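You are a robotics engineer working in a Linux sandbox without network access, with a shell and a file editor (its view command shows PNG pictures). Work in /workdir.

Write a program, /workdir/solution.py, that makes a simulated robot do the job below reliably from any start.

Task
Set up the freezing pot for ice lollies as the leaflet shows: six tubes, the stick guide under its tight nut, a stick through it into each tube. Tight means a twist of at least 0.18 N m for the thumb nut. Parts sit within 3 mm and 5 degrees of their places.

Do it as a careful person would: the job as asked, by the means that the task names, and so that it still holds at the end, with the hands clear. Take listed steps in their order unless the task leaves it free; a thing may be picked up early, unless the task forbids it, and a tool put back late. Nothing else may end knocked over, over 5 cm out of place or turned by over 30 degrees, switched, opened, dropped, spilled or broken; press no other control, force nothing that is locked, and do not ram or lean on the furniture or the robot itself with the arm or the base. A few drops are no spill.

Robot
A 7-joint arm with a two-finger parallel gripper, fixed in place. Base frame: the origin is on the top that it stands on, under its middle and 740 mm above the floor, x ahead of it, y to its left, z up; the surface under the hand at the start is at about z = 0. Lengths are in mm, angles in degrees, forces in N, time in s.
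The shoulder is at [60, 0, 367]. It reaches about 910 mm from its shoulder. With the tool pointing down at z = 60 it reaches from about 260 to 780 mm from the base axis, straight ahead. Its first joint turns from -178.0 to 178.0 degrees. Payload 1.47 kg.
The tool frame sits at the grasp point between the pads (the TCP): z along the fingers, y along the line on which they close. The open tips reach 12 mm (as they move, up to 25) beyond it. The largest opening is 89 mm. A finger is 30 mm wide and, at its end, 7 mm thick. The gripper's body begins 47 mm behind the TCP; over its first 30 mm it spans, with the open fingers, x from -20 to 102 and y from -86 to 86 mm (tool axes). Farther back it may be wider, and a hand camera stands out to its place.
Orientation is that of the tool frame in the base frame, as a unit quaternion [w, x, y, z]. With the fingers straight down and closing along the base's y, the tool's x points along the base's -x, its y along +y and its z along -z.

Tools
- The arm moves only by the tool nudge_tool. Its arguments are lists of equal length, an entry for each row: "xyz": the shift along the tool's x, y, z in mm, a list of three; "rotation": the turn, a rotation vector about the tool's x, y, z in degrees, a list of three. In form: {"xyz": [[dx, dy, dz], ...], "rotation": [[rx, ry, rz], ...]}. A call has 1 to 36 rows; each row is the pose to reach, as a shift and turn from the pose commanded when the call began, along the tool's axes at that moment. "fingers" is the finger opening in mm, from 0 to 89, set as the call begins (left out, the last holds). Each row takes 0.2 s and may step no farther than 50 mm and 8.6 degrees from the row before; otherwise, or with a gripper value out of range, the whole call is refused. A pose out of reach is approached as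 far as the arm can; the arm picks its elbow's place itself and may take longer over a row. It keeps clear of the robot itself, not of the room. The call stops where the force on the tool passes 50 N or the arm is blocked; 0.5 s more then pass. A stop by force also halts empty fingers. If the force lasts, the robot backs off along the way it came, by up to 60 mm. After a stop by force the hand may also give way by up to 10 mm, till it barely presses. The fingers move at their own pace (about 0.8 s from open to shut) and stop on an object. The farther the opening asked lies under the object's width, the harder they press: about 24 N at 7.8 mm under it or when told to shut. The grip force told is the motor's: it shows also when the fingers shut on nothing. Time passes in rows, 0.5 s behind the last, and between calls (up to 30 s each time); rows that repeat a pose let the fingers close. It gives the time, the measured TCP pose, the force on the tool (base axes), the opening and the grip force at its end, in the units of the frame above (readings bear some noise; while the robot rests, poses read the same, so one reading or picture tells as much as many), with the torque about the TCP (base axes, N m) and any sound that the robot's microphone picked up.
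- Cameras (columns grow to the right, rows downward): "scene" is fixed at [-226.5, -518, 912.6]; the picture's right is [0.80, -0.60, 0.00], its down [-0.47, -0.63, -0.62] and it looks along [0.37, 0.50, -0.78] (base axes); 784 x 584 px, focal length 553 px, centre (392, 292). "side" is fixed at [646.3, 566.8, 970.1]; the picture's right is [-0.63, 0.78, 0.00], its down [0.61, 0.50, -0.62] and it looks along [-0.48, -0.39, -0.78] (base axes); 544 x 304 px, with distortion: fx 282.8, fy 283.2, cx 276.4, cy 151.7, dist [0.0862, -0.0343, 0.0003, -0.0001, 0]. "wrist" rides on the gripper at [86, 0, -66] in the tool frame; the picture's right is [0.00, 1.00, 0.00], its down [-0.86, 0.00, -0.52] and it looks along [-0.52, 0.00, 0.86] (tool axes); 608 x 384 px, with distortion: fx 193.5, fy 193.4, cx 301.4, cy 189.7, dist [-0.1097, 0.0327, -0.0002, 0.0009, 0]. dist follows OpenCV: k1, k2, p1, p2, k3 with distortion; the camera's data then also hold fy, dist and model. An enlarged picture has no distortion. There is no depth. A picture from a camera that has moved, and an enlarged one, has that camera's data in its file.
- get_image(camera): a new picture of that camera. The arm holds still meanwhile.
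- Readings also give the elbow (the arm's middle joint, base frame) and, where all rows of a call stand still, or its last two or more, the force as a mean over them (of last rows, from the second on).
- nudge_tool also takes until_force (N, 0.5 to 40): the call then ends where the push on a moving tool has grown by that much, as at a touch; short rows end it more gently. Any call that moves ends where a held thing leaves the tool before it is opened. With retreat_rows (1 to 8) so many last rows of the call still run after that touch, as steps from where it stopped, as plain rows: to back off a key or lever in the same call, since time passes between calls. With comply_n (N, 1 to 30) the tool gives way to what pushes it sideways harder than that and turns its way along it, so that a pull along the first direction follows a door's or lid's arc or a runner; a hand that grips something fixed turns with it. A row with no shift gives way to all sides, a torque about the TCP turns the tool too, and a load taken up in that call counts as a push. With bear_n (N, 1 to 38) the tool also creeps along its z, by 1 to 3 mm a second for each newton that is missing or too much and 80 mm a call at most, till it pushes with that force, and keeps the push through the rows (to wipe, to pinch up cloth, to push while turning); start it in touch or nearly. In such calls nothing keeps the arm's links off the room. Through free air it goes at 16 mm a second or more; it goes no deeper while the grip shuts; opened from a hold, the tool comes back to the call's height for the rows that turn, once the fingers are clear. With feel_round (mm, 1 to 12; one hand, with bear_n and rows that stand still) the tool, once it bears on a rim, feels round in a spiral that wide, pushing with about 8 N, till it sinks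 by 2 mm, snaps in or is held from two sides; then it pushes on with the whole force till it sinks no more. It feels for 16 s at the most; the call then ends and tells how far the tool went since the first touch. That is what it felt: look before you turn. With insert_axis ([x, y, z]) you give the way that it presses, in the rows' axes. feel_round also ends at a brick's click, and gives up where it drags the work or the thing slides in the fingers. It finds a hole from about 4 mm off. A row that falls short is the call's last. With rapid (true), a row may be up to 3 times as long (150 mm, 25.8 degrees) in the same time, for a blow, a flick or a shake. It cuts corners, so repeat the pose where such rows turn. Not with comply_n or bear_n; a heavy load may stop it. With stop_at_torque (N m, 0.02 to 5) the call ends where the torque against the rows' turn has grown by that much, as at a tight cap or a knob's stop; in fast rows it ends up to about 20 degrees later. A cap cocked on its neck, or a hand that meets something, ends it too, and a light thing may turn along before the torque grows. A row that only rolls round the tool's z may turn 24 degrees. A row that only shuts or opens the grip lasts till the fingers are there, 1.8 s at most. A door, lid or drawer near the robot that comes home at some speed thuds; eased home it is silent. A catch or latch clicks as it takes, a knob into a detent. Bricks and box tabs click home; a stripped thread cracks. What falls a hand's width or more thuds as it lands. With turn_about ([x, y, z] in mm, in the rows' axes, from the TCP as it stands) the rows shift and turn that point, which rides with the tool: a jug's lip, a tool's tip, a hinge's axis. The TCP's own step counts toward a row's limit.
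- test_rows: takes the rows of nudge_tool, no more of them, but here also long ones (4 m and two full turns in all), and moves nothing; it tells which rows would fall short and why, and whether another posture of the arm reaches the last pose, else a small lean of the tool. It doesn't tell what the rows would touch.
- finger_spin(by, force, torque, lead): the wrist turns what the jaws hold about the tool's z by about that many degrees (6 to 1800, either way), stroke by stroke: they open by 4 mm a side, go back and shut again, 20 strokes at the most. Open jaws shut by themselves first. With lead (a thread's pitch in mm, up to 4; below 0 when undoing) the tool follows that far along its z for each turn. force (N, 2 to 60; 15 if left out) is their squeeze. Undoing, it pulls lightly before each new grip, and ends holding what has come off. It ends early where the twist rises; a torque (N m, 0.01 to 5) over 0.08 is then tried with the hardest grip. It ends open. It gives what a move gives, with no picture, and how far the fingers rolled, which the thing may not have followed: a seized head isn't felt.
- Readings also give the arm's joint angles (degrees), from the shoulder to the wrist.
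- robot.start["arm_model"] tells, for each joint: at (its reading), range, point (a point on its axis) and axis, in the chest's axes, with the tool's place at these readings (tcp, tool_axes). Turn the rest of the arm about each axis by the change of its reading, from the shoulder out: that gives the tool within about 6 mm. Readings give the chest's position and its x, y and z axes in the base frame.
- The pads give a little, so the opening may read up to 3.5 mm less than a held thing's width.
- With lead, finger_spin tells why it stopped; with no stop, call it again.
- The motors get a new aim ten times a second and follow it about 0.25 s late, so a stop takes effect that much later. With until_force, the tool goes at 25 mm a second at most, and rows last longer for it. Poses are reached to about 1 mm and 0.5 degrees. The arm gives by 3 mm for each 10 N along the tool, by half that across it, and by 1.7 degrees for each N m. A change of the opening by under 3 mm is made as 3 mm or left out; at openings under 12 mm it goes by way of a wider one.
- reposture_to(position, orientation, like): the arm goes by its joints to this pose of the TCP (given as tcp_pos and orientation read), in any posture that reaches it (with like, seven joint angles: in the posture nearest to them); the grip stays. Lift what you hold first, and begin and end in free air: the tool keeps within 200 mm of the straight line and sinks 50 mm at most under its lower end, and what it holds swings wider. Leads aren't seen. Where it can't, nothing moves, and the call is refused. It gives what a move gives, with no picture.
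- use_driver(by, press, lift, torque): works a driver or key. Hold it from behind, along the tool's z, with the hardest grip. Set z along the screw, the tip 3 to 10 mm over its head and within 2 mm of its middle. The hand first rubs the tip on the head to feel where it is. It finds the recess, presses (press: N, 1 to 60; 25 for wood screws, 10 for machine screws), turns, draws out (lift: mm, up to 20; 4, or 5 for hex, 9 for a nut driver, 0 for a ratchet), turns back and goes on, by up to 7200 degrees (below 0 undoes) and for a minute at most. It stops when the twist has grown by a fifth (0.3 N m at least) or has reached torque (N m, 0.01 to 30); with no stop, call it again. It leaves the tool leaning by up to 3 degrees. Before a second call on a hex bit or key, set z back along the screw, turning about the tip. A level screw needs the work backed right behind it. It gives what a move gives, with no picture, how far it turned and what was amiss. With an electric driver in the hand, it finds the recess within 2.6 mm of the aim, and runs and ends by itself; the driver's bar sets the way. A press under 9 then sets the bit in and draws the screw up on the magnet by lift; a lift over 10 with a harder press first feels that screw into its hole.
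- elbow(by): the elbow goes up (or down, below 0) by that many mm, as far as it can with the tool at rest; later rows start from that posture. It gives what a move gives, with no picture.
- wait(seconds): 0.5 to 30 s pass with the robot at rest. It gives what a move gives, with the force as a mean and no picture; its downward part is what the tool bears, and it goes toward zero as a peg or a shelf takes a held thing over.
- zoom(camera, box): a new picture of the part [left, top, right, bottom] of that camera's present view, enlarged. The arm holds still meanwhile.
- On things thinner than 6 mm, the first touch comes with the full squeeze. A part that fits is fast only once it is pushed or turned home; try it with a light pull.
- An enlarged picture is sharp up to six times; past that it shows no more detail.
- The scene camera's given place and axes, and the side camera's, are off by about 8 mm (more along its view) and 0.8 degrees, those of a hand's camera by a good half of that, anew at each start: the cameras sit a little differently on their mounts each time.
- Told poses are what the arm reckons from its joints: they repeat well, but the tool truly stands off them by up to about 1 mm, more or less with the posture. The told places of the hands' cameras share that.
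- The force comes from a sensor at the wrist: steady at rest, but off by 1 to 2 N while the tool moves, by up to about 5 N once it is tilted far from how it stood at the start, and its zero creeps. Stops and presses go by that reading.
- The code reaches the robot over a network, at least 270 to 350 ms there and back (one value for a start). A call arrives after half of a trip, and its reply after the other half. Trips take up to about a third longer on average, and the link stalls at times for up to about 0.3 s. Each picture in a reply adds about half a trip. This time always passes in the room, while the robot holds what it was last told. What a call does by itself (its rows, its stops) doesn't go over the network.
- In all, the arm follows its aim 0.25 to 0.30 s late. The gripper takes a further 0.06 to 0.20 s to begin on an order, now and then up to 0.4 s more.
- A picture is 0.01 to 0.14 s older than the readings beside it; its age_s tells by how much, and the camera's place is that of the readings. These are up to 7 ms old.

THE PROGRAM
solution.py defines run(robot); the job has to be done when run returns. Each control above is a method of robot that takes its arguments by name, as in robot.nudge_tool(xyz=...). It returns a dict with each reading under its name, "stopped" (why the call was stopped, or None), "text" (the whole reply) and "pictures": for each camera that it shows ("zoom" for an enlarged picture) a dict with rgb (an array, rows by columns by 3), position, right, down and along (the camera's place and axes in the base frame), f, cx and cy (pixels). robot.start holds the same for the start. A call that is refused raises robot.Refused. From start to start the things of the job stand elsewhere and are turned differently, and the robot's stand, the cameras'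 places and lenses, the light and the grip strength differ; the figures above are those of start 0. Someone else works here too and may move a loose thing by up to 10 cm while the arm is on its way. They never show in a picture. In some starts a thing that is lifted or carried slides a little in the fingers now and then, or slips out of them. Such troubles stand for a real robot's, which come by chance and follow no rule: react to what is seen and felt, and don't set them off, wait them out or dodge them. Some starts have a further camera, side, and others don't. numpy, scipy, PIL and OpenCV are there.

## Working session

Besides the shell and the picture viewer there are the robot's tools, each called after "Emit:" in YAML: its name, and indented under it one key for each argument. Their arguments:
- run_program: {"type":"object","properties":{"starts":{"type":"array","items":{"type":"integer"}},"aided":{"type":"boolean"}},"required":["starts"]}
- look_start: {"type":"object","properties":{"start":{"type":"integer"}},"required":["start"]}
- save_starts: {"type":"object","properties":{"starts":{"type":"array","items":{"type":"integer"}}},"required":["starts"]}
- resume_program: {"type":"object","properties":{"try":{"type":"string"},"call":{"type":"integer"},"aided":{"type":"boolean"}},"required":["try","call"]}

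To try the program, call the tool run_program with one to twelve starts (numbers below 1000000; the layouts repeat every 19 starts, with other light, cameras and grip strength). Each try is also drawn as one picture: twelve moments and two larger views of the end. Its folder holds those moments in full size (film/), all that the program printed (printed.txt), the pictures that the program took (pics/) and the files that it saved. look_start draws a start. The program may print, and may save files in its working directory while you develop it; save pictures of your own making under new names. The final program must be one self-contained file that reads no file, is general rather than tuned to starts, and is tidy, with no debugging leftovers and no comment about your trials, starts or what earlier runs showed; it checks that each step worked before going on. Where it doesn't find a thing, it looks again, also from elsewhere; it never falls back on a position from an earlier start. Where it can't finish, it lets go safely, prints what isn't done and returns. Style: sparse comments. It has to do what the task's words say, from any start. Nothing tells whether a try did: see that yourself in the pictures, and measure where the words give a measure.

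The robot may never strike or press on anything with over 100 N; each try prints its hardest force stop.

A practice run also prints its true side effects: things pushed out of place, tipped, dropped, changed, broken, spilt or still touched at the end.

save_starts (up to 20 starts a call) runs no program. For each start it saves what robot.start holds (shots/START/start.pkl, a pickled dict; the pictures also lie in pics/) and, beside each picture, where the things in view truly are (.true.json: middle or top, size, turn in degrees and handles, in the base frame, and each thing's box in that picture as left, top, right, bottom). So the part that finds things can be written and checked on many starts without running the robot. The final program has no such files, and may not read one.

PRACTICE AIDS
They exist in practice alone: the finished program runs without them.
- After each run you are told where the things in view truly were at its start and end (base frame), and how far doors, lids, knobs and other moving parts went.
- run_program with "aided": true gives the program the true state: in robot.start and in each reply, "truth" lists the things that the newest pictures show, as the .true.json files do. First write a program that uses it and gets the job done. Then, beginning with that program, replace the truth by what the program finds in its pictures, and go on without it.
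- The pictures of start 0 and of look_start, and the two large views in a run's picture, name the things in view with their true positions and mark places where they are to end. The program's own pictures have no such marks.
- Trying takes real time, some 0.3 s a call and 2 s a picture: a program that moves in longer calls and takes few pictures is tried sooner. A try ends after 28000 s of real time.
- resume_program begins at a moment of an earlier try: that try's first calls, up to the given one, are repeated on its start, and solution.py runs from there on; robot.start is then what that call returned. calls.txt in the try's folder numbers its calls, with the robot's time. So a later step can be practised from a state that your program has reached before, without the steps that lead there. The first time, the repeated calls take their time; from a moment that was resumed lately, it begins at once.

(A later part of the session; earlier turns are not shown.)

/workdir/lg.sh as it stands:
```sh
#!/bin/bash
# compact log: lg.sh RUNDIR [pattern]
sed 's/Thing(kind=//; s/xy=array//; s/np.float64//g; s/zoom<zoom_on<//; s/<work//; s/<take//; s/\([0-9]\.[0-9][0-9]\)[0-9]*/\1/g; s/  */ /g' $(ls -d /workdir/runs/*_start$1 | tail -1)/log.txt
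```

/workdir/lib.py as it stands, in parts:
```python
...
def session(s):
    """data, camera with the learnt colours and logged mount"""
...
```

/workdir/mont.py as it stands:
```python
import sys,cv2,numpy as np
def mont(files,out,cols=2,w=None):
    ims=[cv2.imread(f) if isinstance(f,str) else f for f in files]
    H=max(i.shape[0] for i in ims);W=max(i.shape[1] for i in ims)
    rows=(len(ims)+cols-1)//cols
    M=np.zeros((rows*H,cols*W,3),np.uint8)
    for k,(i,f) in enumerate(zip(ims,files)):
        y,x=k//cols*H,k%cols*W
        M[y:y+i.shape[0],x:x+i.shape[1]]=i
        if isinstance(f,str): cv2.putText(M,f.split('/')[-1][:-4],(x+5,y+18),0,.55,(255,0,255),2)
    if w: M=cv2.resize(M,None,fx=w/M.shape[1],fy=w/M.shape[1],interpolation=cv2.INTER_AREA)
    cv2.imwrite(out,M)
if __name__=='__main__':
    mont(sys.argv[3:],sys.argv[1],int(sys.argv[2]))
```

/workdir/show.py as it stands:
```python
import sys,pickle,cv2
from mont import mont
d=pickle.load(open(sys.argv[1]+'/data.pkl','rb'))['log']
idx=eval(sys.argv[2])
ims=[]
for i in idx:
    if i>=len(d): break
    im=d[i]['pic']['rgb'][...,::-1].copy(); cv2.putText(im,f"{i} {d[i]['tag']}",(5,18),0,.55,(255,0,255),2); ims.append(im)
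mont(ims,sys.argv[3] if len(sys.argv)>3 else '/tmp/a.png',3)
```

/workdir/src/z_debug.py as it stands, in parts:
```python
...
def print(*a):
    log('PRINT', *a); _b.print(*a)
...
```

View /tmp/a.png

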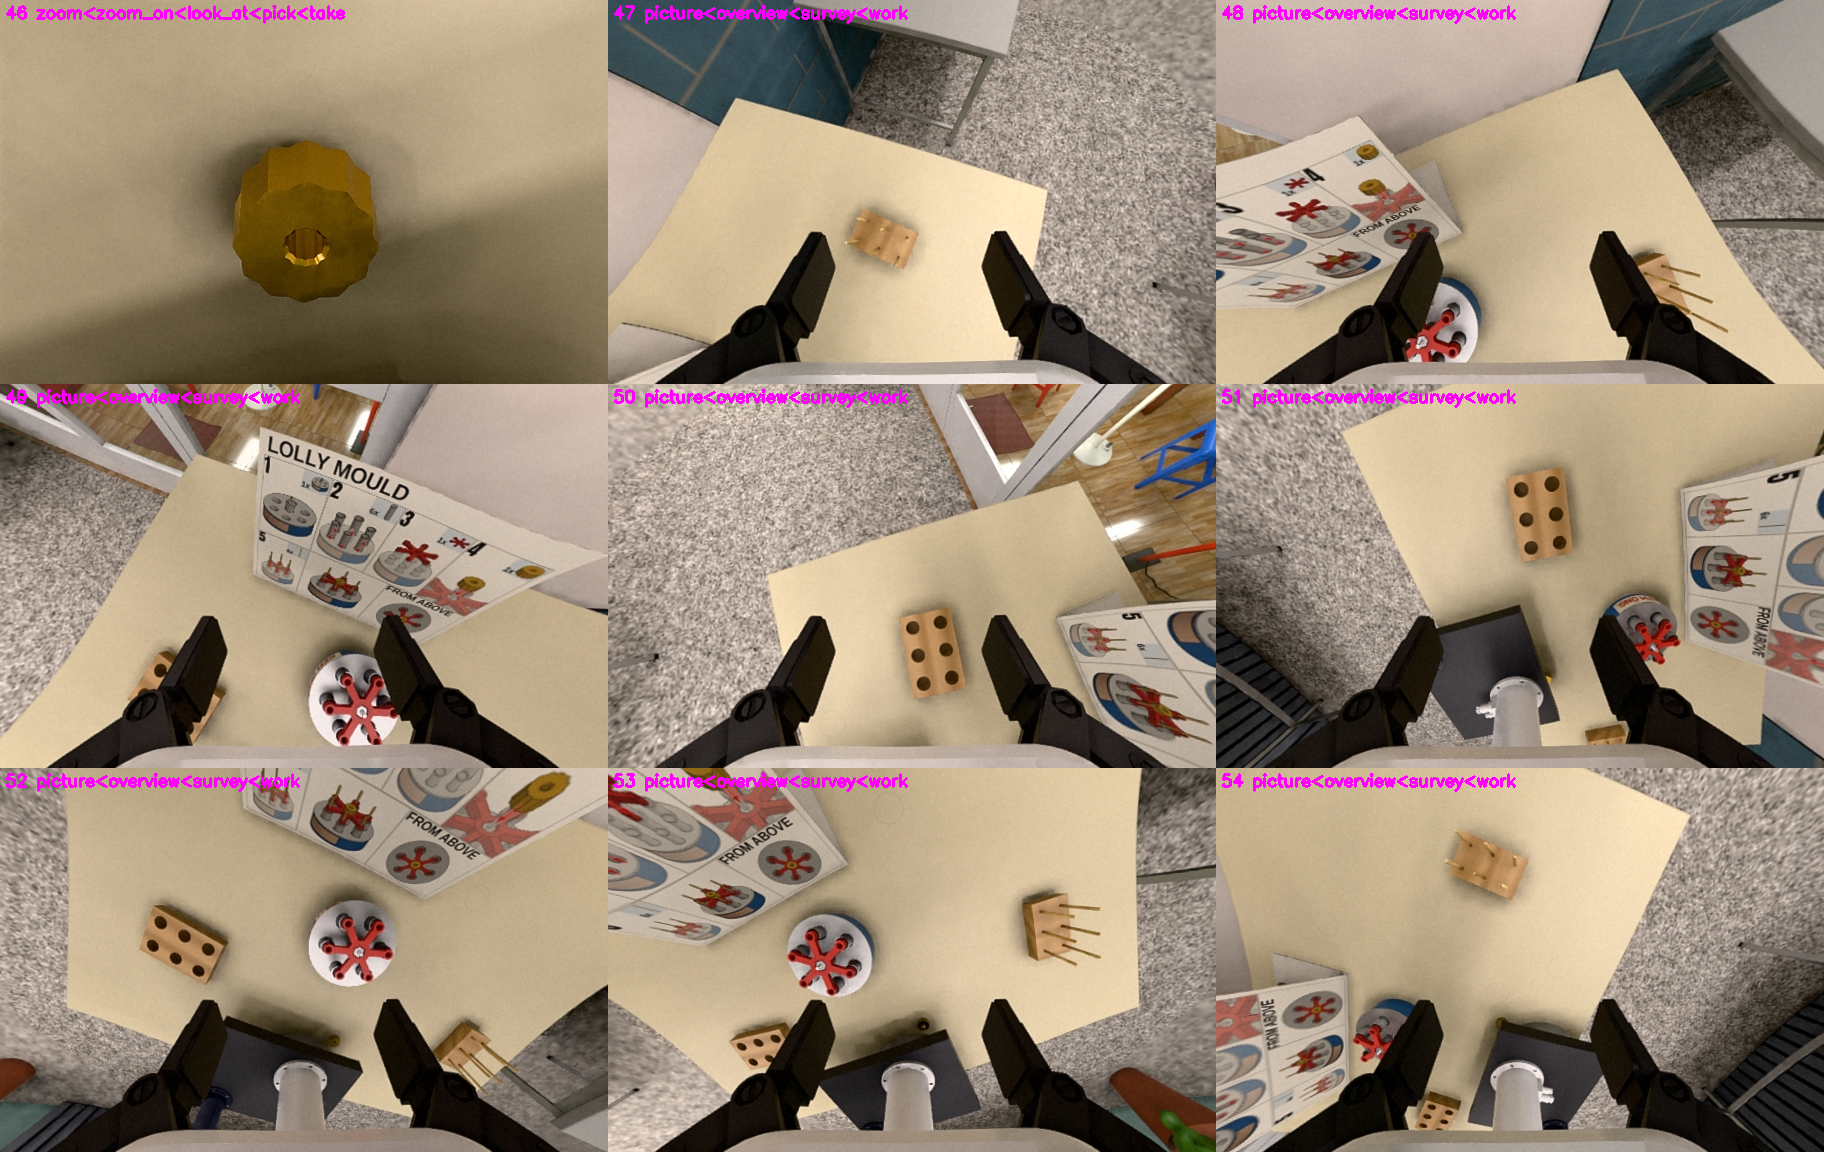

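```bash
cd /workdir && cat runs/016_start72/printed.txt; ./lg.sh 72 | grep -n -E "nut|PRINT|mount|^insert|^pot|^cover|^close" | grep -v -E "swing|turn<" | cut -c1-230 | head -120
```

```text
Trouble: a tube is not in its hole
Trouble: the fingers missed the nut
Trouble: the nut does not go into its place
Trouble: it found no way there; nothing moved
38:mount [-1.17 2.95 4.49 0.24 -0.23 0.34] 0.99
41:pot 'pot', ([269.63, 183.39]), yaw=(33.66)) 1.0 [-0.64 -0.44 -0.31 -0.42 -0.58 -0.44] [0.87 0.54 0.56 0.64 0.92 0.99]
45:close 'tube', ([262., 325.]), yaw=(0.0)) -> [259.93 322.36] 0.0 1.0 1.0
54:pot 'pot', ([269.71, 183.79]), yaw=(33.65)) 1.0 [-0.56 -0.56 -0.39 -0.39 -0.47 -0.42] [0.87 0.57 0.52 0.61 0.96 1. ]
59:insert tube 0 0 [316.32 214.83] 7.6
64:pot 'pot', ([269.81, 183.46]), yaw=(33.65)) 0.95 [ 0.42 -0.44 -0.36 -0.39 -0.81 -0.44] [0. 0.61 0.52 0.63 0.93 0.99]
66:#60 pic18 look_at<pick [(' tube',[206,374,38],174,0),('b nut',[133,360,7],65,0)]
67:close 'tube', ([205., 373.]), yaw=(0.0)) -> [205.84 372.96] 0.0 1.0 1.0
76:pot 'pot', ([269.87, 183.74]), yaw=(33.68)) 0.95 [ 0.5 -0.47 -0.36 -0.36 -0.39 -0.42] [0. 0.54 0.49 0.64 0.97 1. ]
81:insert tube 1 0 [266.27 239.62] 8.5
86:pot 'pot', ([269.49, 183.54]), yaw=(33.69)) 0.94 [ 0.47 0. -0.39 -0.25 -0.42 -0.39] [0. 0. 0.48 0.6 0.9 0.94]
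87:PRINT Trouble: a tube is not in its hole
117:pot 'pot', ([269.91, 183.45]), yaw=(-26.34)) 0.94 [-0.44 0.44 0.47 -0.44 -0.58 -0.56] [0.99 0. 0. 0.58 0.65 0.95]
122:close 'tube', ([307., 406.]), yaw=(0.0)) -> [304.48 406.13] 0.0 1.0 1.0
132:pot 'pot', ([269.87, 183.96]), yaw=(-26.29)) 0.96 [-0.53 0.5 0.5 -0.69 -0.36 -0.42] [0.93 0. 0. 0.55 0.6 0.81]
137:insert tube 0 0 [320.07 159.15] 7.7
142:pot 'pot', ([269.64, 183.97]), yaw=(-26.46)) 0.88 [ 0.5 0.5 0.44 -0.81 -0.39 -0.44] [0. 0. 0. 0.51 0.55 0.82]
146:close 'tube', ([412., 433.]), yaw=(0.0)) -> [411.12 433.7 ] 0.0 1.0 1.0
156:pot 'pot', ([269.75, 183.9 ]), yaw=(-26.39)) 0.9 [ 0.5 0.53 0.39 -0.33 -0.39 -0.42] [0. 0. 0. 0.54 0.58 0.89]
161:insert tube 3 0 [219.59 208.79] 8.0
166:pot 'pot', ([269.75, 183.94]), yaw=(-26.32)) 0.87 [ 0.53 0.44 0.44 0.36 -0.36 -0.47] [0. 0. 0. 0. 0.62 0.87]
168:#148 pic39 look_at<pick [(' tube',[114,443,38],115,0),('b nut',[133,360,7],65,0)]
169:close 'tube', ([112., 442.]), yaw=(0.0)) -> [113.56 442.25] 0.0 1.0 1.0
179:pot 'pot', ([269.56, 183.51]), yaw=(-26.45)) 0.88 [ 0.47 0.39 0.47 0.42 -0.36 -0.36] [0.03 0. 0. 0. 0.57 0.9 ]
184:insert tube 4 0 [222.89 152.56] 7.4
189:pot 'pot', ([269.73, 183.51]), yaw=(-26.31)) 0.84 [ 0.44 0.47 0.44 0.42 0.36 -0.78] [0.02 0. 0. 0. 0. 0.98]
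193:close 'tube', ([103., 637.]), yaw=(0.0)) -> [102.35 635.86] -0.0 1.0 1.0
203:pot 'pot', ([269.69, 183.39]), yaw=(-26.18)) 0.87 [ 0.44 0.5 0. 0.36 0.42 -0.47] [0.03 0. 0. 0. 0. 0.97]
208:insert tube 5 0 [273.42 127.51] 7.4
213:pot 'pot', ([269.69, 183.44]), yaw=(-26.55)) 0.83 [0.44 0.47 0.44 0.42 0.39 0.39] [0.03 0. 0. 0. 0. 0.01]
218:close 'guide', ([192., -32.]), yaw=(34.28)) -> [188.5 -32.76] 32.1 0.98 0.94
234:close 'guide', ([470.82, -87.32]), yaw=(-312.0)) -> [472.76 -80.98] 40.7 1.0 1.0
244:pot 'pot', ([270.3 , 183.72]), yaw=(-26.69)) 0.74 [0.47 0.47 0.36 0.42 0. 0.39] [0. 0. 0. 0. 0. 0.01]
248:insert guide None 0 [270.3 183.72] 93.7
253:covered 'pot', ([269.96, 183.59]), yaw=(-26.58)) 0.75 False [0. 0. 0. 0. 0. 0.]
254:#221 412s grip<pick<fit_nut [221.6,152.7,220.0,33.4,0.1,-0.0] F[-0.3,0.0,0.3] T0.0 w50.0 [44,-46,0,173,0,54,10] 
257:#224 pic51 look_at<pick [('b nut',[133,360,7],65,0)]
258:close 'nut', ([139., 358.]), yaw=(0.0)) -> [132.36 358.71] 2.5 0.71 0.98
259:#225 417s move<pick<fit_nut [132.3,358.2,127.4,80.0,-0.0,0.0] F[-0.2,0.0,0.3] T0.0 w50.0 [76,5,2,151,0,24,-1] 
260:#226 419s move<pick<fit_nut [132.7,359.2,61.4,79.9,-0.0,0.2] F[-0.2,-0.2,0.6] T0.01 w50.0 [76,19,2,149,-2,12,0] 
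261:#227 421s feel<pick<fit_nut [132.8,358.2,27.3,79.9,-0.1,0.1] F[-0.2,-0.3,0.5] T-0.01 w50.0 [77,26,1,148,-3,6,1] 
262:#228 423s grip<pick<fit_nut [132.7,358.1,27.4,79.9,-0.0,0.2] F[-0.2,-0.3,0.6] T0.0 w0.0 [77,26,1,148,-3,6,1] 
263:#229 425s grip<pick<fit_nut [132.7,358.1,27.4,79.9,-0.0,0.2] F[-0.3,-0.4,0.5] T0.0 w49.7 [77,26,1,148,-3,6,1] 
264:PRINT Trouble: the fingers missed the nut
293:covered 'pot', ([269.54, 183.51]), yaw=(-26.61)) 0.73 False [0. 0. 0. 0. 0. 0.]
294:#258 475s grip<pick<fit_nut [228.0,146.5,219.6,41.0,0.1,-0.0] F[-0.3,-0.2,0.5] T0.0 w49.7 [41,-46,0,173,0,53,0] 
297:#261 pic61 look_at<pick [('b nut',[150,285,7],57,0)]
298:close 'nut', ([151., 286.]), yaw=(0.0)) -> [149.94 284.51] 12.8 1.0 0.97
299:#262 480s move<pick<fit_nut [150.3,285.0,127.1,109.7,-0.2,0.0] F[-0.1,-0.3,0.5] T0.0 w49.7 [68,-6,4,164,1,22,-38] 
300:#263 482s move<pick<fit_nut [150.7,284.8,61.6,109.7,-0.0,0.0] F[-0.2,-0.1,0.8] T-0.01 w49.7 [72,12,0,162,0,5,-37] 
301:#264 484s feel<pick<fit_nut [149.9,284.5,26.8,110.2,-0.0,0.0] F[-0.1,-0.3,0.6] T0.01 w49.7 [72,22,0,160,0,-2,-37] 
302:#265 486s grip<pick<fit_nut [149.7,284.2,26.8,110.2,-0.0,0.0] F[-0.2,-0.3,0.8] T0.01 w32.7 [72,22,0,160,0,-2,-37] 
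303:#266 488s move<pick<fit_nut [149.9,283.9,126.8,110.2,-0.2,0.0] F[0.0,0.0,-0.4] T0.0 w32.7 [71,-6,1,164,0,22,-38] 
306:#269 pic62 look_at_pot<insert<fit_nut [('g pot',[269,185,56],-86,0),(' tube',[223,153,46],77,0),('b nut',[227,147,200],-12,0)]
307:covered 'pot', ([269.94, 183.78]), yaw=(-26.53)) 0.72 False [0. 0. 0. 0. 0. 0.]
308:#270 pic63 look_at_held<insert<fit_nut [(' tube',[223,153,46],77,0),('b nut',[227,147,200],-12,0)]
310:#272 496s move<insert<fit_nut [270.4,183.5,159.1,41.4,0.0,0.1] F[-0.4,-0.3,-0.5] T0.0 w32.7 [42,-17,-1,167,0,30,0] 
311:#273 501s feel<insert<fit_nut [269.5,184.1,137.6,41.0,0.0,0.1] F[-0.4,0.0,-0.3] T0.0 w32.7 [42,-12,0,168,0,24,0] stopped in row 18: the force on the tool changed by as much 
312:insert nut None 0 [269.94 183.78] 110.2
313:#274 502s move<insert<fit_nut [269.8,183.6,177.9,41.0,0.0,0.1] F[-0.2,0.0,-0.5] T0.0 w32.7 [41,-22,0,166,0,35,0] 
315:#276 pic64 look_at_pot<insert<fit_nut [('g pot',[269,185,56],-86,0),(' tube',[223,153,46],77,0),('b nut',[227,148,200],-12,0)]
316:covered 'pot', ([269.8 , 183.83]), yaw=(-26.58)) 0.72 False [0. 0. 0. 0. 0. 0.]
317:#277 pic65 look_at_held<insert<fit_nut [(' tube',[223,153,46],77,0),('b nut',[227,148,200],-12,0)]
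319:#279 508s move<insert<fit_nut [271.3,184.8,159.2,40.9,0.0,0.1] F[0.1,0.2,-0.6] T-0.01 w32.7 [41,-17,0,167,0,30,0] 
320:#280 513s feel<insert<fit_nut [271.2,184.6,138.2,41.5,0.0,0.1] F[-0.4,-0.2,0.2] T0.0 w32.7 [41,-12,0,167,0,24,-1] stopped in row 16: the force on the tool changed by as much 
321:insert nut None 1.5 [270.93 184.82] 110.8
322:#281 514s move<insert<fit_nut [271.0,184.5,177.9,41.4,0.0,0.1] F[-0.1,0.1,-0.3] T-0.01 w32.7 [41,-21,0,166,0,35,-1] 
324:#283 pic66 look_at_pot<insert<fit_nut [('g pot',[269,185,56],-86,0),(' tube',[223,153,46],77,0),('b nut',[227,148,200],-12,1)]
325:covered 'pot', ([270. , 183.6]), yaw=(-26.53)) 0.72 False [0. 0. 0. 0. 0. 0.]
326:#284 pic67 look_at_held<insert<fit_nut [(' tube',[223,153,46],77,0),('b nut',[227,148,200],-12,1)]
328:#286 520s move<insert<fit_nut [269.1,182.6,159.5,41.5,0.0,0.1] F[-0.4,-0.1,-0.5] T0.0 w32.7 [40,-18,1,167,1,30,-1] 
329:#287 525s feel<insert<fit_nut [269.3,183.1,137.1,41.0,-0.0,0.3] F[-0.8,0.3,0.2] T0.0 w32.7 [40,-12,1,168,1,24,-1] stopped in row 17: the force on the tool changed by as much 
330:insert nut None -1.5 [268.87 182.62] 109.7
331:#288 526s move<insert<fit_nut [268.8,182.7,177.7,41.0,0.0,0.1] F[0.0,0.0,-0.8] T0.0 w32.7 [40,-22,1,166,1,36,-1] 
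333:#290 pic68 look_at_pot<insert<fit_nut [('g pot',[269,185,56],-86,0),(' tube',[223,153,46],77,0),('b nut',[227,148,200],-12,2)]
334:covered 'pot', ([270.02, 183.75]), yaw=(-26.56)) 0.71 False [0. 0. 0. 0. 0. 0.]
335:#291 pic69 look_at_held<insert<fit_nut [(' tube',[223,153,46],77,0),('b nut',[227,148,200],-12,2)]
337:#293 533s move<insert<fit_nut [272.3,185.3,159.3,41.0,0.0,0.1] F[-0.3,-0.2,-0.4] T-0.01 w32.7 [40,-17,2,166,1,30,-1] 
338:#294 537s feel<insert<fit_nut [272.6,185.7,138.2,41.5,0.0,0.1] F[0.0,0.1,0.9] T0.01 w32.7 [39,-11,2,167,1,24,-1] stopped in row 17: the force on the tool changed by as much 
339:insert nut None 3 [272.28 185.73] 110.8
340:#295 538s move<insert<fit_nut [273.0,185.3,177.3,41.5,0.0,0.1] F[-0.1,0.1,-0.5] T-0.01 w32.7 [39,-21,2,166,1,35,-2] 
342:#297 pic70 look_at_pot<insert<fit_nut [('g pot',[269,185,56],-86,0),(' tube',[223,153,46],77,0),('b nut',[227,148,200],-11,2)]
343:covered 'pot', ([270.05, 183.82]), yaw=(-26.55)) 0.74 False [0. 0. 0. 0. 0. 0.]
344:#298 pic71 look_at_held<insert<fit_nut [(' tube',[223,153,46],77,0),('b nut',[227,148,200],-11,2)]
346:#300 545s move<insert<fit_nut [268.3,181.4,159.3,41.5,0.0,0.1] F[-0.1,-0.3,-0.2] T0.0 w32.7 [40,-18,1,168,1,30,-1] 
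347:#301 549s feel<insert<fit_nut [268.2,182.7,136.8,41.0,0.1,0.2] F[-0.4,2.4,0.5] T0.0 w32.7 [40,-12,1,168,1,24,-1] stopped in row 18: the force on the tool changed by as much 
348:insert nut None -3 [267.79 181.84] 109.4
349:#302 551s move<insert<fit_nut [267.2,181.6,176.9,40.9,0.0,0.1] F[-0.4,-0.3,-0.6] T0.0 w32.7 [40,-22,1,167,1,35,0] 
350:PRINT Trouble: the nut does not go into its place
387:covered 'pot', ([270.01, 183.69]), yaw=(-26.50)) 0.74 False [0. 0. 0. 0. 0. 0.]
388:#339 618s grip<pick<fit_nut [227.4,146.3,219.8,41.1,-0.0,0.0] F[-0.2,0.0,0.5] T-0.01 w50.0 [41,-46,0,173,0,54,0] 
391:#342 pic81 look_at<pick [('b nut',[361,-21,7],-56,0)]
392:close 'nut', ([361., -20.]), yaw=(0.0)) -> [359.57 -21.23] 2.2 0.74 0.93
393:#343 624s move<pick<fit_nut [359.8,-20.7,127.7,0.0,0.2,-0.1] F[-0.2,-0.2,0.7] T-0.01 w50.0 [-3,-5,-1,164,0,22,-4] 
394:#344 625s move<pick<fit_nut [359.8,-20.7,61.6,0.0,-0.1,0.0] F[-0.3,-0.3,0.7] T-0.01 w50.0 [-4,12,0,162,0,6,-4] 
395:#345 628s feel<pick<fit_nut [359.7,-21.4,27.4,0.1,-0.0,0.0] F[-0.3,-0.1,0.6] T-0.01 w50.0 [-4,22,0,160,0,-2,-4] 
396:#346 630s grip<pick<fit_nut [359.4,-21.4,27.5,0.1,-0.0,0.0] F[-0.5,0.0,1.0] T-0.01 w32.7 [-4,22,0,160,0,-2,-4] 
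397:#347 632s move<pick<fit_nut [359.5,-21.3,127.1,0.1,-0.1,-0.1] F[-0.2,-0.1,-0.3] T-0.01 w32.7 [-3,-5,-1,164,0,22,-4] 
400:#350 pic82 look_at_pot<insert<fit_nut [('g pot',[269,185,56],-86,0),(' tube',[223,153,46],77,0),('b nut',[226,147,200],-15,0)]
401:covered 'pot', ([269.94, 183.53]), yaw=(-26.57)) 0.69 False [0. 0. 0. 0. 0. 0.]
402:#351 pic83 look_at_held<insert<fit_nut [(' tube',[223,153,46],77,0),('b nut',[226,147,200],-15,0)]
404:#353 640s move<insert<fit_nut [269.8,184.0,158.9,41.2,-0.0,-0.1] F[-0.6,-0.1,-0.7] T-0.02 w32.7 [40,-17,1,167,0,30,0] 
405:#354 644s feel<insert<fit_nut [270.0,183.7,137.9,41.3,-0.0,-0.1] F[-1.1,0.4,0.3] T-0.01 w32.7 [40,-12,1,168,0,24,0] stopped in row 16: the force on the tool changed by as much 
406:insert nut None 0 [269.94 183.53] 110.5
407:#355 646s move<insert<fit_nut [269.9,183.2,178.0,41.2,-0.0,-0.1] F[-0.4,-0.3,-0.3] T-0.01 w32.7 [40,-22,1,166,1,36,0] 
409:#357 pic84 look_at_pot<insert<fit_nut [('g pot',[269,185,56],-86,0),(' tube',[223,153,46],77,0),('b nut',[226,148,200],-15,0)]
410:covered 'pot', ([269.83, 183.72]), yaw=(-26.57)) 0.69 False [0. 0. 0. 0. 0. 0.]
411:#358 pic85 look_at_held<insert<fit_nut [(' tube',[223,153,46],77,0),('b nut',[226,148,200],-15,0)]
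413:#360 652s move<insert<fit_nut [270.7,185.5,159.7,41.2,-0.0,-0.1] F[-0.5,-0.1,-0.2] T-0.01 w32.7 [40,-17,2,167,1,30,0] 
414:#361 656s feel<insert<fit_nut [271.0,184.9,138.7,41.2,-0.0,-0.1] F[-0.7,-0.4,0.8] T-0.01 w32.7 [39,-12,2,167,1,25,-1] stopped in row 16: the force on the tool changed by as much 
415:insert nut None 1.5 [270.95 184.71] 111.3
416:#362 657s move<insert<fit_nut [270.6,184.0,177.7,41.2,-0.0,-0.1] F[-0.6,-0.1,-0.6] T0.0 w32.7 [39,-21,2,166,1,35,-1] 
418:#364 pic86 look_at_pot<insert<fit_nut [('g pot',[269,185,56],-86,0),(' tube',[223,153,46],77,0),('b nut',[226,148,200],-15,1)]
419:covered 'pot', ([269.87, 183.76]), yaw=(-26.54)) 0.72 False [0. 0. 0. 0. 0. 0.]
420:#365 pic87 look_at_held<insert<fit_nut [(' tube',[223,153,46],77,0),('b nut',[226,148,200],-15,1)]
422:#367 663s move<insert<fit_nut [268.3,183.3,159.8,41.2,-0.0,-0.1] F[-0.4,-0.2,-0.1] T-0.01 w32.7 [40,-18,1,167,0,30,0] 
423:#368 668s feel<insert<fit_nut [268.1,183.5,133.2,41.3,-0.0,-0.1] F[-0.9,0.6,-1.2] T-0.02 w32.7 [40,-11,1,168,0,23,0] stopped in row 19: the force on the tool changed by as much 
424:insert nut None -1.5 [268.75 182.77] 105.8
425:#369 669s grip<let_go<fit_nut [269.2,182.8,135.2,41.2,-0.0,-0.1] F[-0.5,-0.1,0.5] T-0.01 w45.1 [40,-11,1,168,0,24,0] 
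426:#370 671s move<let_go<fit_nut [268.7,182.4,205.5,41.2,0.1,-0.1] F[-0.5,-0.2,0.5] T0.0 w45.1 [40,-28,1,165,1,43,0] 
```

```bash
cd /workdir && ./lg.sh 72 | sed -n '215,254p;426,470p' | cut -c1-220; python - <<'E'
from lib import *
D,cam=session(72)
for i in (49,50,62,82,88):
    l=D['log'][i]; print(i,l['tag'],[(t['name'],t['centre'],t['yaw'],t['tilt']) for t in l['truth'] if t['name'] in('stick guide','freezing pot','thumb nut')])
E
python show.py runs/016_start72 '[48,49,50,62,63,88]' /tmp/a.png
```

```text
#187 347s swing<travel<pick<fit_guide [244.2,-58.0,174.4,-25.8,-10.0,0.1] F[0.0,-0.5,-0.4] T0.0 w38.9 [-19,-34,0,173,2,51,6] 
#188 349s swing<travel<pick<fit_guide [244.9,-57.8,129.8,-25.6,-10.0,-0.0] F[-0.1,-0.5,-0.1] T-0.01 w38.9 [-18,-22,0,175,2,36,6] 
#189 pic47 look_at<pick [('guide',[189,-33,6],-88,0)]
close 'guide', ([192., -32.]), yaw=(34.28)) -> [188.5 -32.76] 32.1 0.98 0.94
#190 352s move<pick<fit_guide [240.6,-60.4,130.1,-27.9,-9.9,-0.1] F[-0.1,-0.2,0.0] T0.0 w35.9 [-19,-23,0,176,2,37,7] 
#191 353s move<pick<fit_guide [240.7,-60.6,61.6,-27.9,-9.9,0.0] F[-0.2,-0.1,0.1] T0.0 w35.9 [-17,3,-1,175,8,12,2] 
#192 356s feel<pick<fit_guide [240.2,-60.1,30.8,-27.9,-9.9,0.0] F[-0.1,-0.3,0.0] T-0.01 w35.9 [-21,15,6,172,15,2,-3] 
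#193 358s grip<pick<fit_guide [240.1,-60.1,30.8,-27.9,-9.9,0.0] F[-0.2,-0.4,0.0] T0.01 w18.4 [-21,15,6,172,15,2,-3] 
#194 360s move<pick<fit_guide [239.7,-60.0,131.4,-28.0,-10.1,0.1] F[0.3,-0.4,-0.8] T-0.01 w17.6 [-18,-23,-3,176,0,37,7] 
#195 361s swing<travel<put_down<fit_guide [239.8,-60.3,190.4,-28.0,-10.0,-0.0] F[-0.1,-0.2,-0.4] T-0.01 w17.6 [-20,-39,0,173,2,56,7] 
#196 363s swing<travel<put_down<fit_guide [382.2,-90.3,226.5,-20.1,-10.1,0.2] F[-0.5,0.0,-0.7] T0.0 w17.6 [-17,-10,1,144,1,56,3] 
#197 365s swing<travel<put_down<fit_guide [528.6,-99.8,189.9,-12.0,-10.0,0.1] F[-0.2,0.0,-0.3] T0.0 w17.6 [-14,19,2,114,-1,56,1] 
#198 366s swing<travel<put_down<fit_guide [528.9,-99.9,130.4,-12.0,-10.0,0.1] F[-0.1,-0.2,-0.7] T0.0 w17.6 [-11,26,-1,116,0,48,0] 
#199 368s move<put_down<fit_guide [528.8,-99.8,50.4,-12.0,-10.0,0.1] F[0.0,-0.3,0.2] T0.0 w17.6 [-12,36,-1,115,1,38,-1] 
#200 371s feel<put_down<fit_guide [528.1,-99.6,31.0,-12.0,-10.0,0.1] F[-0.5,0.1,0.8] T-0.02 w17.6 [-11,39,-1,114,1,36,0] stopped in row 13: the force on the tool changed by as much 
#201 373s grip<let_go<put_down [528.1,-99.6,30.9,-12.0,-10.0,0.1] F[0.0,0.0,0.0] T0.0 w31.3 [-11,39,-1,114,1,36,0] 
#202 375s move<let_go<put_down [527.8,-99.9,131.3,-12.0,-10.0,-0.0] F[0.0,0.1,0.0] T0.0 w31.3 [-11,26,-1,116,1,48,0] 
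#203 377s swing<travel<pick<fit_guide [471.3,-88.1,118.7,-12.0,-0.1,0.2] F[-0.3,-0.3,0.3] T0.0 w30.8 [-11,14,-1,139,1,26,-1] 
#204 pic48 look_at<pick [('guide',[474,-81,6],-79,0)]
close 'guide', ([470.82, -87.32]), yaw=(-312.0)) -> [472.76 -80.98] 40.7 1.0 1.0
#205 380s move<pick<fit_guide [473.0,-81.5,118.9,-19.2,0.0,-0.1] F[-0.3,0.0,0.1] T0.01 w88.3 [-9,14,-2,139,1,26,7] 
#206 382s move<pick<fit_guide [473.3,-81.1,51.7,-19.2,-0.0,0.0] F[-0.2,-0.1,0.3] T0.0 w88.3 [-10,26,-1,138,2,16,7] 
#207 384s feel<pick<fit_guide [472.5,-81.2,18.4,-19.2,-0.1,-0.0] F[-0.1,0.2,0.4] T0.01 w88.3 [-10,32,-1,136,2,11,6] 
#208 386s grip<pick<fit_guide [472.6,-81.2,19.2,-19.1,-0.0,0.0] F[-0.4,0.3,1.3] T0.0 w76.7 [-10,32,-1,136,2,11,6] 
#209 389s move<pick<fit_guide [472.3,-80.5,118.7,-19.1,-0.0,0.0] F[-0.5,-0.1,-0.3] T0.0 w76.7 [-9,14,-2,140,1,26,7] 
#210 390s swing<travel<look_at_pot<insert<fit_guide [472.5,-80.8,169.5,-19.1,0.0,-0.1] F[-0.1,0.0,-0.3] T0.0 w76.7 [-8,6,-3,139,0,35,8] 
#211 392s swing<travel<look_at_pot<insert<fit_guide [366.1,92.1,223.3,7.3,0.0,0.6] F[-0.1,0.1,0.1] T0.0 w76.7 [17,-20,-1,156,0,44,9] 
#212 393s swing<travel<look_at_pot<insert<fit_guide [220.4,152.5,219.9,33.6,0.1,0.1] F[-0.2,-0.4,-0.2] T0.01 w76.7 [44,-47,0,173,0,54,10] 
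#213 pic49 look_at_pot<insert<fit_guide [('g pot',[269,185,56],-86,0),(' tube',[223,153,46],77,0),('guide',[221,153,207],-27,0)]
pot 'pot', ([270.3 , 183.72]), yaw=(-26.69)) 0.74 [0.47 0.47 0.36 0.42 0. 0.39] [0. 0. 0. 0. 0. 0.01]
#214 396s swing<travel<insert<fit_guide [271.0,183.0,169.2,33.4,0.0,0.1] F[-0.2,0.0,0.0] T0.0 w76.7 [42,-20,-2,167,-1,33,8] 
#215 397s move<insert<fit_guide [270.7,183.6,151.5,33.4,0.0,0.1] F[-0.4,0.0,0.0] T0.0 w76.7 [42,-15,-2,167,-1,28,8] 
#216 404s feel<insert<fit_guide [269.8,184.4,112.8,33.5,0.0,0.1] F[-0.8,-0.1,0.5] T0.01 w76.7 [43,-5,-2,168,0,17,8] stopped in row 28: the force on the tool changed by as much 
insert guide None 0 [270.3 183.72] 93.7
#217 405s grip<let_go<fit_guide [270.1,183.2,112.6,33.5,0.0,0.1] F[-0.3,0.1,0.5] T0.0 w88.8 [43,-5,-2,168,0,17,8] 
#218 408s move<let_go<fit_guide [269.7,184.0,213.0,33.4,0.1,-0.0] F[0.0,-0.1,0.3] T-0.01 w88.8 [42,-28,-1,164,0,44,8] 
#219 409s swing<travel<look_at_pot<fit_guide [221.6,152.5,220.1,33.4,0.1,-0.0] F[-0.2,0.1,0.4] T-0.01 w88.8 [44,-46,0,173,0,54,10] 
#220 pic50 look_at_pot<fit_guide [('g pot',[269,185,56],-86,0),(' tube',[223,153,46],77,0)]
covered 'pot', ([269.96, 183.59]), yaw=(-26.58)) 0.75 False [0. 0. 0. 0. 0. 0.]
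#221 412s grip<pick<fit_nut [221.6,152.7,220.0,33.4,0.1,-0.0] F[-0.3,0.0,0.3] T0.0 w50.0 [44,-46,0,173,0,54,10] 
#370 671s move<let_go<fit_nut [268.7,182.4,205.5,41.2,0.1,-0.1] F[-0.5,-0.2,0.5] T0.0 w45.1 [40,-28,1,165,1,43,0] 
#371 673s swing<travel<look_at_pot<fit_nut [225.6,146.6,219.6,41.2,0.1,-0.1] F[-0.4,-0.3,0.6] T-0.01 w45.1 [40,-47,2,173,1,54,0] 
#372 pic88 look_at_pot<fit_nut [('g pot',[269,185,56],-86,0),(' tube',[223,153,46],77,0)]
covered 'pot', ([269.88, 183.69]), yaw=(-26.40)) 0.71 True [0. 0. 0. 0. 0. 0.]
#373 677s swing<travel<tighten_nut [269.9,184.4,177.1,121.1,-0.0,0.0] F[-0.5,-0.6,0.7] T-0.01 w45.1 [42,-21,0,166,0,35,-80] 
#374 678s grip<tighten_nut [269.6,183.9,177.2,121.1,-0.1,0.1] F[-0.7,-0.2,0.4] T-0.01 w45.1 [42,-21,0,166,0,35,-80] 
#375 681s feel<tighten_nut [269.8,184.3,127.4,121.2,0.1,0.1] F[-0.5,-0.2,0.5] T-0.01 w45.1 [42,-9,0,168,0,22,-80] 
#376 682s grip<tighten_nut [269.7,184.3,127.5,121.2,-0.1,0.1] F[-0.5,-0.3,0.5] T-0.02 w32.1 [42,-9,0,168,0,22,-80] 
#377 688s turn<tighten_nut [268.3,184.8,126.8,-38.9,-0.0,0.0] F[-4.7,3.1,0.5] T0.02 w32.1 [20,-10,24,168,11,22,73] 
#378 690s grip<tighten_nut [268.4,184.8,126.8,-39.0,-0.0,0.1] F[-0.6,-0.1,0.3] T-0.01 w46.4 [20,-10,24,168,11,22,73] 
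#379 692s move<tighten_nut [269.5,184.1,126.8,-39.0,-0.0,0.1] F[-0.5,-0.1,0.4] T-0.01 w46.4 [20,-10,24,168,11,22,73] 
#380 694s turn<tighten_nut [269.5,184.4,126.6,121.6,-0.2,0.0] F[-0.5,0.0,0.4] T-0.02 w46.4 [40,-9,1,168,0,21,-80] 
#381 696s grip<tighten_nut [269.2,184.2,126.5,121.3,-0.1,0.1] F[-1.6,-0.7,0.4] T-0.03 w32.7 [40,-9,1,168,0,21,-80] 
#382 703s turn<tighten_nut [268.5,184.7,126.1,-38.8,-0.4,-0.0] F[-4.1,3.4,0.2] T0.02 w32.7 [19,-9,25,168,12,22,72] 
#383 705s grip<tighten_nut [268.6,184.8,126.1,-38.9,-0.3,0.1] F[-0.3,-0.4,0.4] T-0.01 w45.9 [19,-9,25,168,12,22,72] 
#384 706s move<tighten_nut [269.9,184.0,126.8,-38.9,-0.4,-0.0] F[-0.5,-0.2,0.3] T-0.01 w45.9 [19,-10,25,167,12,22,72] 
#385 709s turn<tighten_nut [269.7,184.5,126.9,121.4,0.1,-0.1] F[-0.5,-0.3,0.3] T-0.02 w45.9 [39,-9,2,168,1,21,-81] 
#386 711s grip<tighten_nut [269.4,184.2,126.7,121.2,0.0,0.2] F[-0.3,-0.3,0.5] T-0.01 w32.7 [39,-9,2,168,1,21,-80] 
#387 716s turn<tighten_nut [268.6,184.6,126.2,-38.6,-0.4,-0.0] F[-4.6,2.4,1.1] T0.01 w32.7 [19,-10,26,167,12,22,72] 
#388 718s grip<tighten_nut [268.6,184.6,126.2,-38.8,-0.3,0.0] F[-0.6,-0.4,0.4] T-0.01 w45.9 [18,-10,26,167,12,22,72] 
#389 719s move<tighten_nut [270.0,184.0,127.3,-38.8,-0.3,0.0] F[-0.5,-0.3,0.6] T-0.02 w45.9 [18,-10,26,167,12,22,72] 
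#390 722s turn<tighten_nut [270.2,184.1,126.9,121.2,0.1,0.1] F[-0.4,-0.3,0.3] T-0.02 w45.9 [39,-9,2,168,2,22,-81] 
#391 724s grip<tighten_nut [269.8,183.5,126.6,121.1,0.1,0.3] F[-2.1,-1.7,0.5] T-0.04 w32.1 [39,-9,2,167,2,22,-81] 
#392 730s turn<tighten_nut [268.4,185.0,126.1,-38.8,-0.3,0.0] F[-4.9,0.7,0.9] T0.02 w32.1 [18,-10,27,167,12,22,72] 
#393 732s grip<tighten_nut [268.5,185.1,126.2,-39.0,-0.3,0.0] F[-0.3,-0.3,0.3] T0.0 w46.4 [18,-10,27,167,12,22,72] 
#394 734s move<tighten_nut [269.5,184.2,127.1,-39.0,-0.3,0.0] F[-0.5,-0.1,0.3] T-0.01 w46.4 [18,-10,26,167,12,22,72] 
#395 736s turn<tighten_nut [269.8,184.0,126.8,121.6,0.1,0.1] F[-0.6,-0.3,0.2] T-0.02 w46.4 [38,-9,3,168,2,21,-82] 
#396 738s grip<tighten_nut [269.7,183.8,126.8,121.3,0.1,0.2] F[-1.1,-0.6,0.6] T-0.02 w32.7 [38,-9,3,168,2,22,-81] 
#397 743s turn<tighten_nut [268.5,184.6,126.1,-38.8,-0.3,0.1] F[-4.7,2.8,0.5] T0.02 w32.7 [18,-10,27,168,13,22,71] 
#398 745s grip<tighten_nut [268.5,184.6,126.0,-38.9,-0.1,0.1] F[-0.6,-0.5,0.2] T-0.01 w46.4 [18,-10,27,168,13,22,72] 
#399 746s move<tighten_nut [269.8,184.0,127.1,-38.9,-0.1,0.1] F[-0.5,-0.3,0.2] T-0.02 w46.4 [17,-10,27,167,13,22,71] 
#400 749s turn<tighten_nut [269.8,184.1,126.8,121.3,0.1,0.2] F[-0.5,-0.3,0.3] T-0.01 w46.4 [38,-9,4,168,2,22,-82] 
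#401 750s grip<tighten_nut [269.7,183.9,126.8,121.1,0.1,0.2] F[-1.0,-0.7,0.5] T0.0 w32.7 [38,-9,4,168,2,22,-81] 
#402 756s turn<tighten_nut [268.6,184.8,126.3,-38.9,-0.4,-0.0] F[-4.5,3.1,0.5] T0.0 w32.7 [17,-10,28,167,13,22,71] 
#403 758s grip<tighten_nut [268.7,184.8,126.3,-39.0,-0.3,0.0] F[-0.5,-0.4,0.3] T-0.03 w45.9 [17,-10,28,167,13,22,71] 
#404 759s move<tighten_nut [269.8,183.9,127.1,-39.0,-0.4,-0.0] F[-0.5,-0.1,0.1] T-0.02 w45.9 [17,-10,27,167,13,22,71] 
#405 762s turn<tighten_nut [269.4,184.2,126.8,121.4,0.1,-0.1] F[-0.6,-0.5,0.2] T0.0 w45.9 [38,-9,4,168,2,21,-81] 
#406 764s grip<tighten_nut [269.4,184.1,126.8,121.2,-0.0,0.0] F[-0.9,-0.6,0.5] T0.0 w32.1 [38,-9,4,168,2,21,-81] 
#407 769s turn<tighten_nut [268.9,184.7,126.4,-39.2,-0.1,-0.1] F[-4.3,3.0,0.7] T0.01 w32.1 [17,-10,28,167,12,22,72] 
#408 770s grip<tighten_nut [268.9,184.7,126.4,-39.2,-0.1,-0.1] F[-0.4,-0.4,0.2] T-0.02 w46.4 [17,-10,28,167,12,22,72] 
#409 772s move<tighten_nut [270.2,183.8,127.3,-38.5,-0.1,-0.1] F[-0.5,-0.4,0.2] T-0.01 w46.4 [17,-10,28,167,12,22,71] 
#410 774s turn<tighten_nut [269.9,184.3,127.0,121.2,-0.1,0.2] F[-0.6,-0.4,0.3] T-0.01 w46.4 [37,-9,4,167,2,22,-81] 
#411 776s grip<tighten_nut [269.7,184.1,126.9,121.2,-0.2,0.3] F[-0.6,-0.3,0.4] T-0.01 w32.7 [37,-9,4,167,2,22,-81] 
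#412 781s turn<tighten_nut [268.8,184.5,126.3,-38.5,-0.4,-0.0] F[-4.7,2.8,0.7] T0.01 w32.7 [17,-10,28,167,13,22,71] 
#413 783s grip<tighten_nut [268.9,184.5,126.3,-38.9,-0.4,0.1] F[-0.5,-0.5,0.4] T-0.02 w46.4 [17,-10,28,167,13,22,71] 
49 zoom<zoom_on<look_at_pot<insert<fit_guide [('freezing pot', [269.0, 185.0, 56.0], -86.0, 0), ('stick guide', [221.0, 153.0, 207.0], -27.0, 0), ('thumb nut', [133.0, 360.0, 7.0], 65.0, 0)]
50 zoom<zoom_on<look_at_pot<fit_guide<work [('freezing pot', [269.0, 185.0, 56.0], -86.0, 0), ('stick guide', [269.0, 185.0, 92.0], -26.0, 0), ('thumb nut', [133.0, 360.0, 7.0], 65.0, 0)]
62 zoom<zoom_on<look_at_pot<insert<fit_nut [('freezing pot', [269.0, 185.0, 56.0], -86.0, 0), ('stick guide', [269.0, 185.0, 92.0], -26.0, 0), ('thumb nut', [227.0, 147.0, 200.0], -12.0, 0)]
82 zoom<zoom_on<look_at_pot<insert<fit_nut [('freezing pot', [269.0, 185.0, 56.0], -86.0, 0), ('stick guide', [269.0, 185.0, 92.0], -26.0, 0), ('thumb nut', [226.0, 147.0, 200.0], -15.0, 0)]
88 zoom<zoom_on<look_at_pot<fit_nut<work [('freezing pot', [269.0, 185.0, 56.0], -86.0, 0), ('stick guide', [269.0, 184.0, 92.0], -26.0, 0), ('thumb nut', [269.0, 184.0, 112.0], -16.0, 0)]
```

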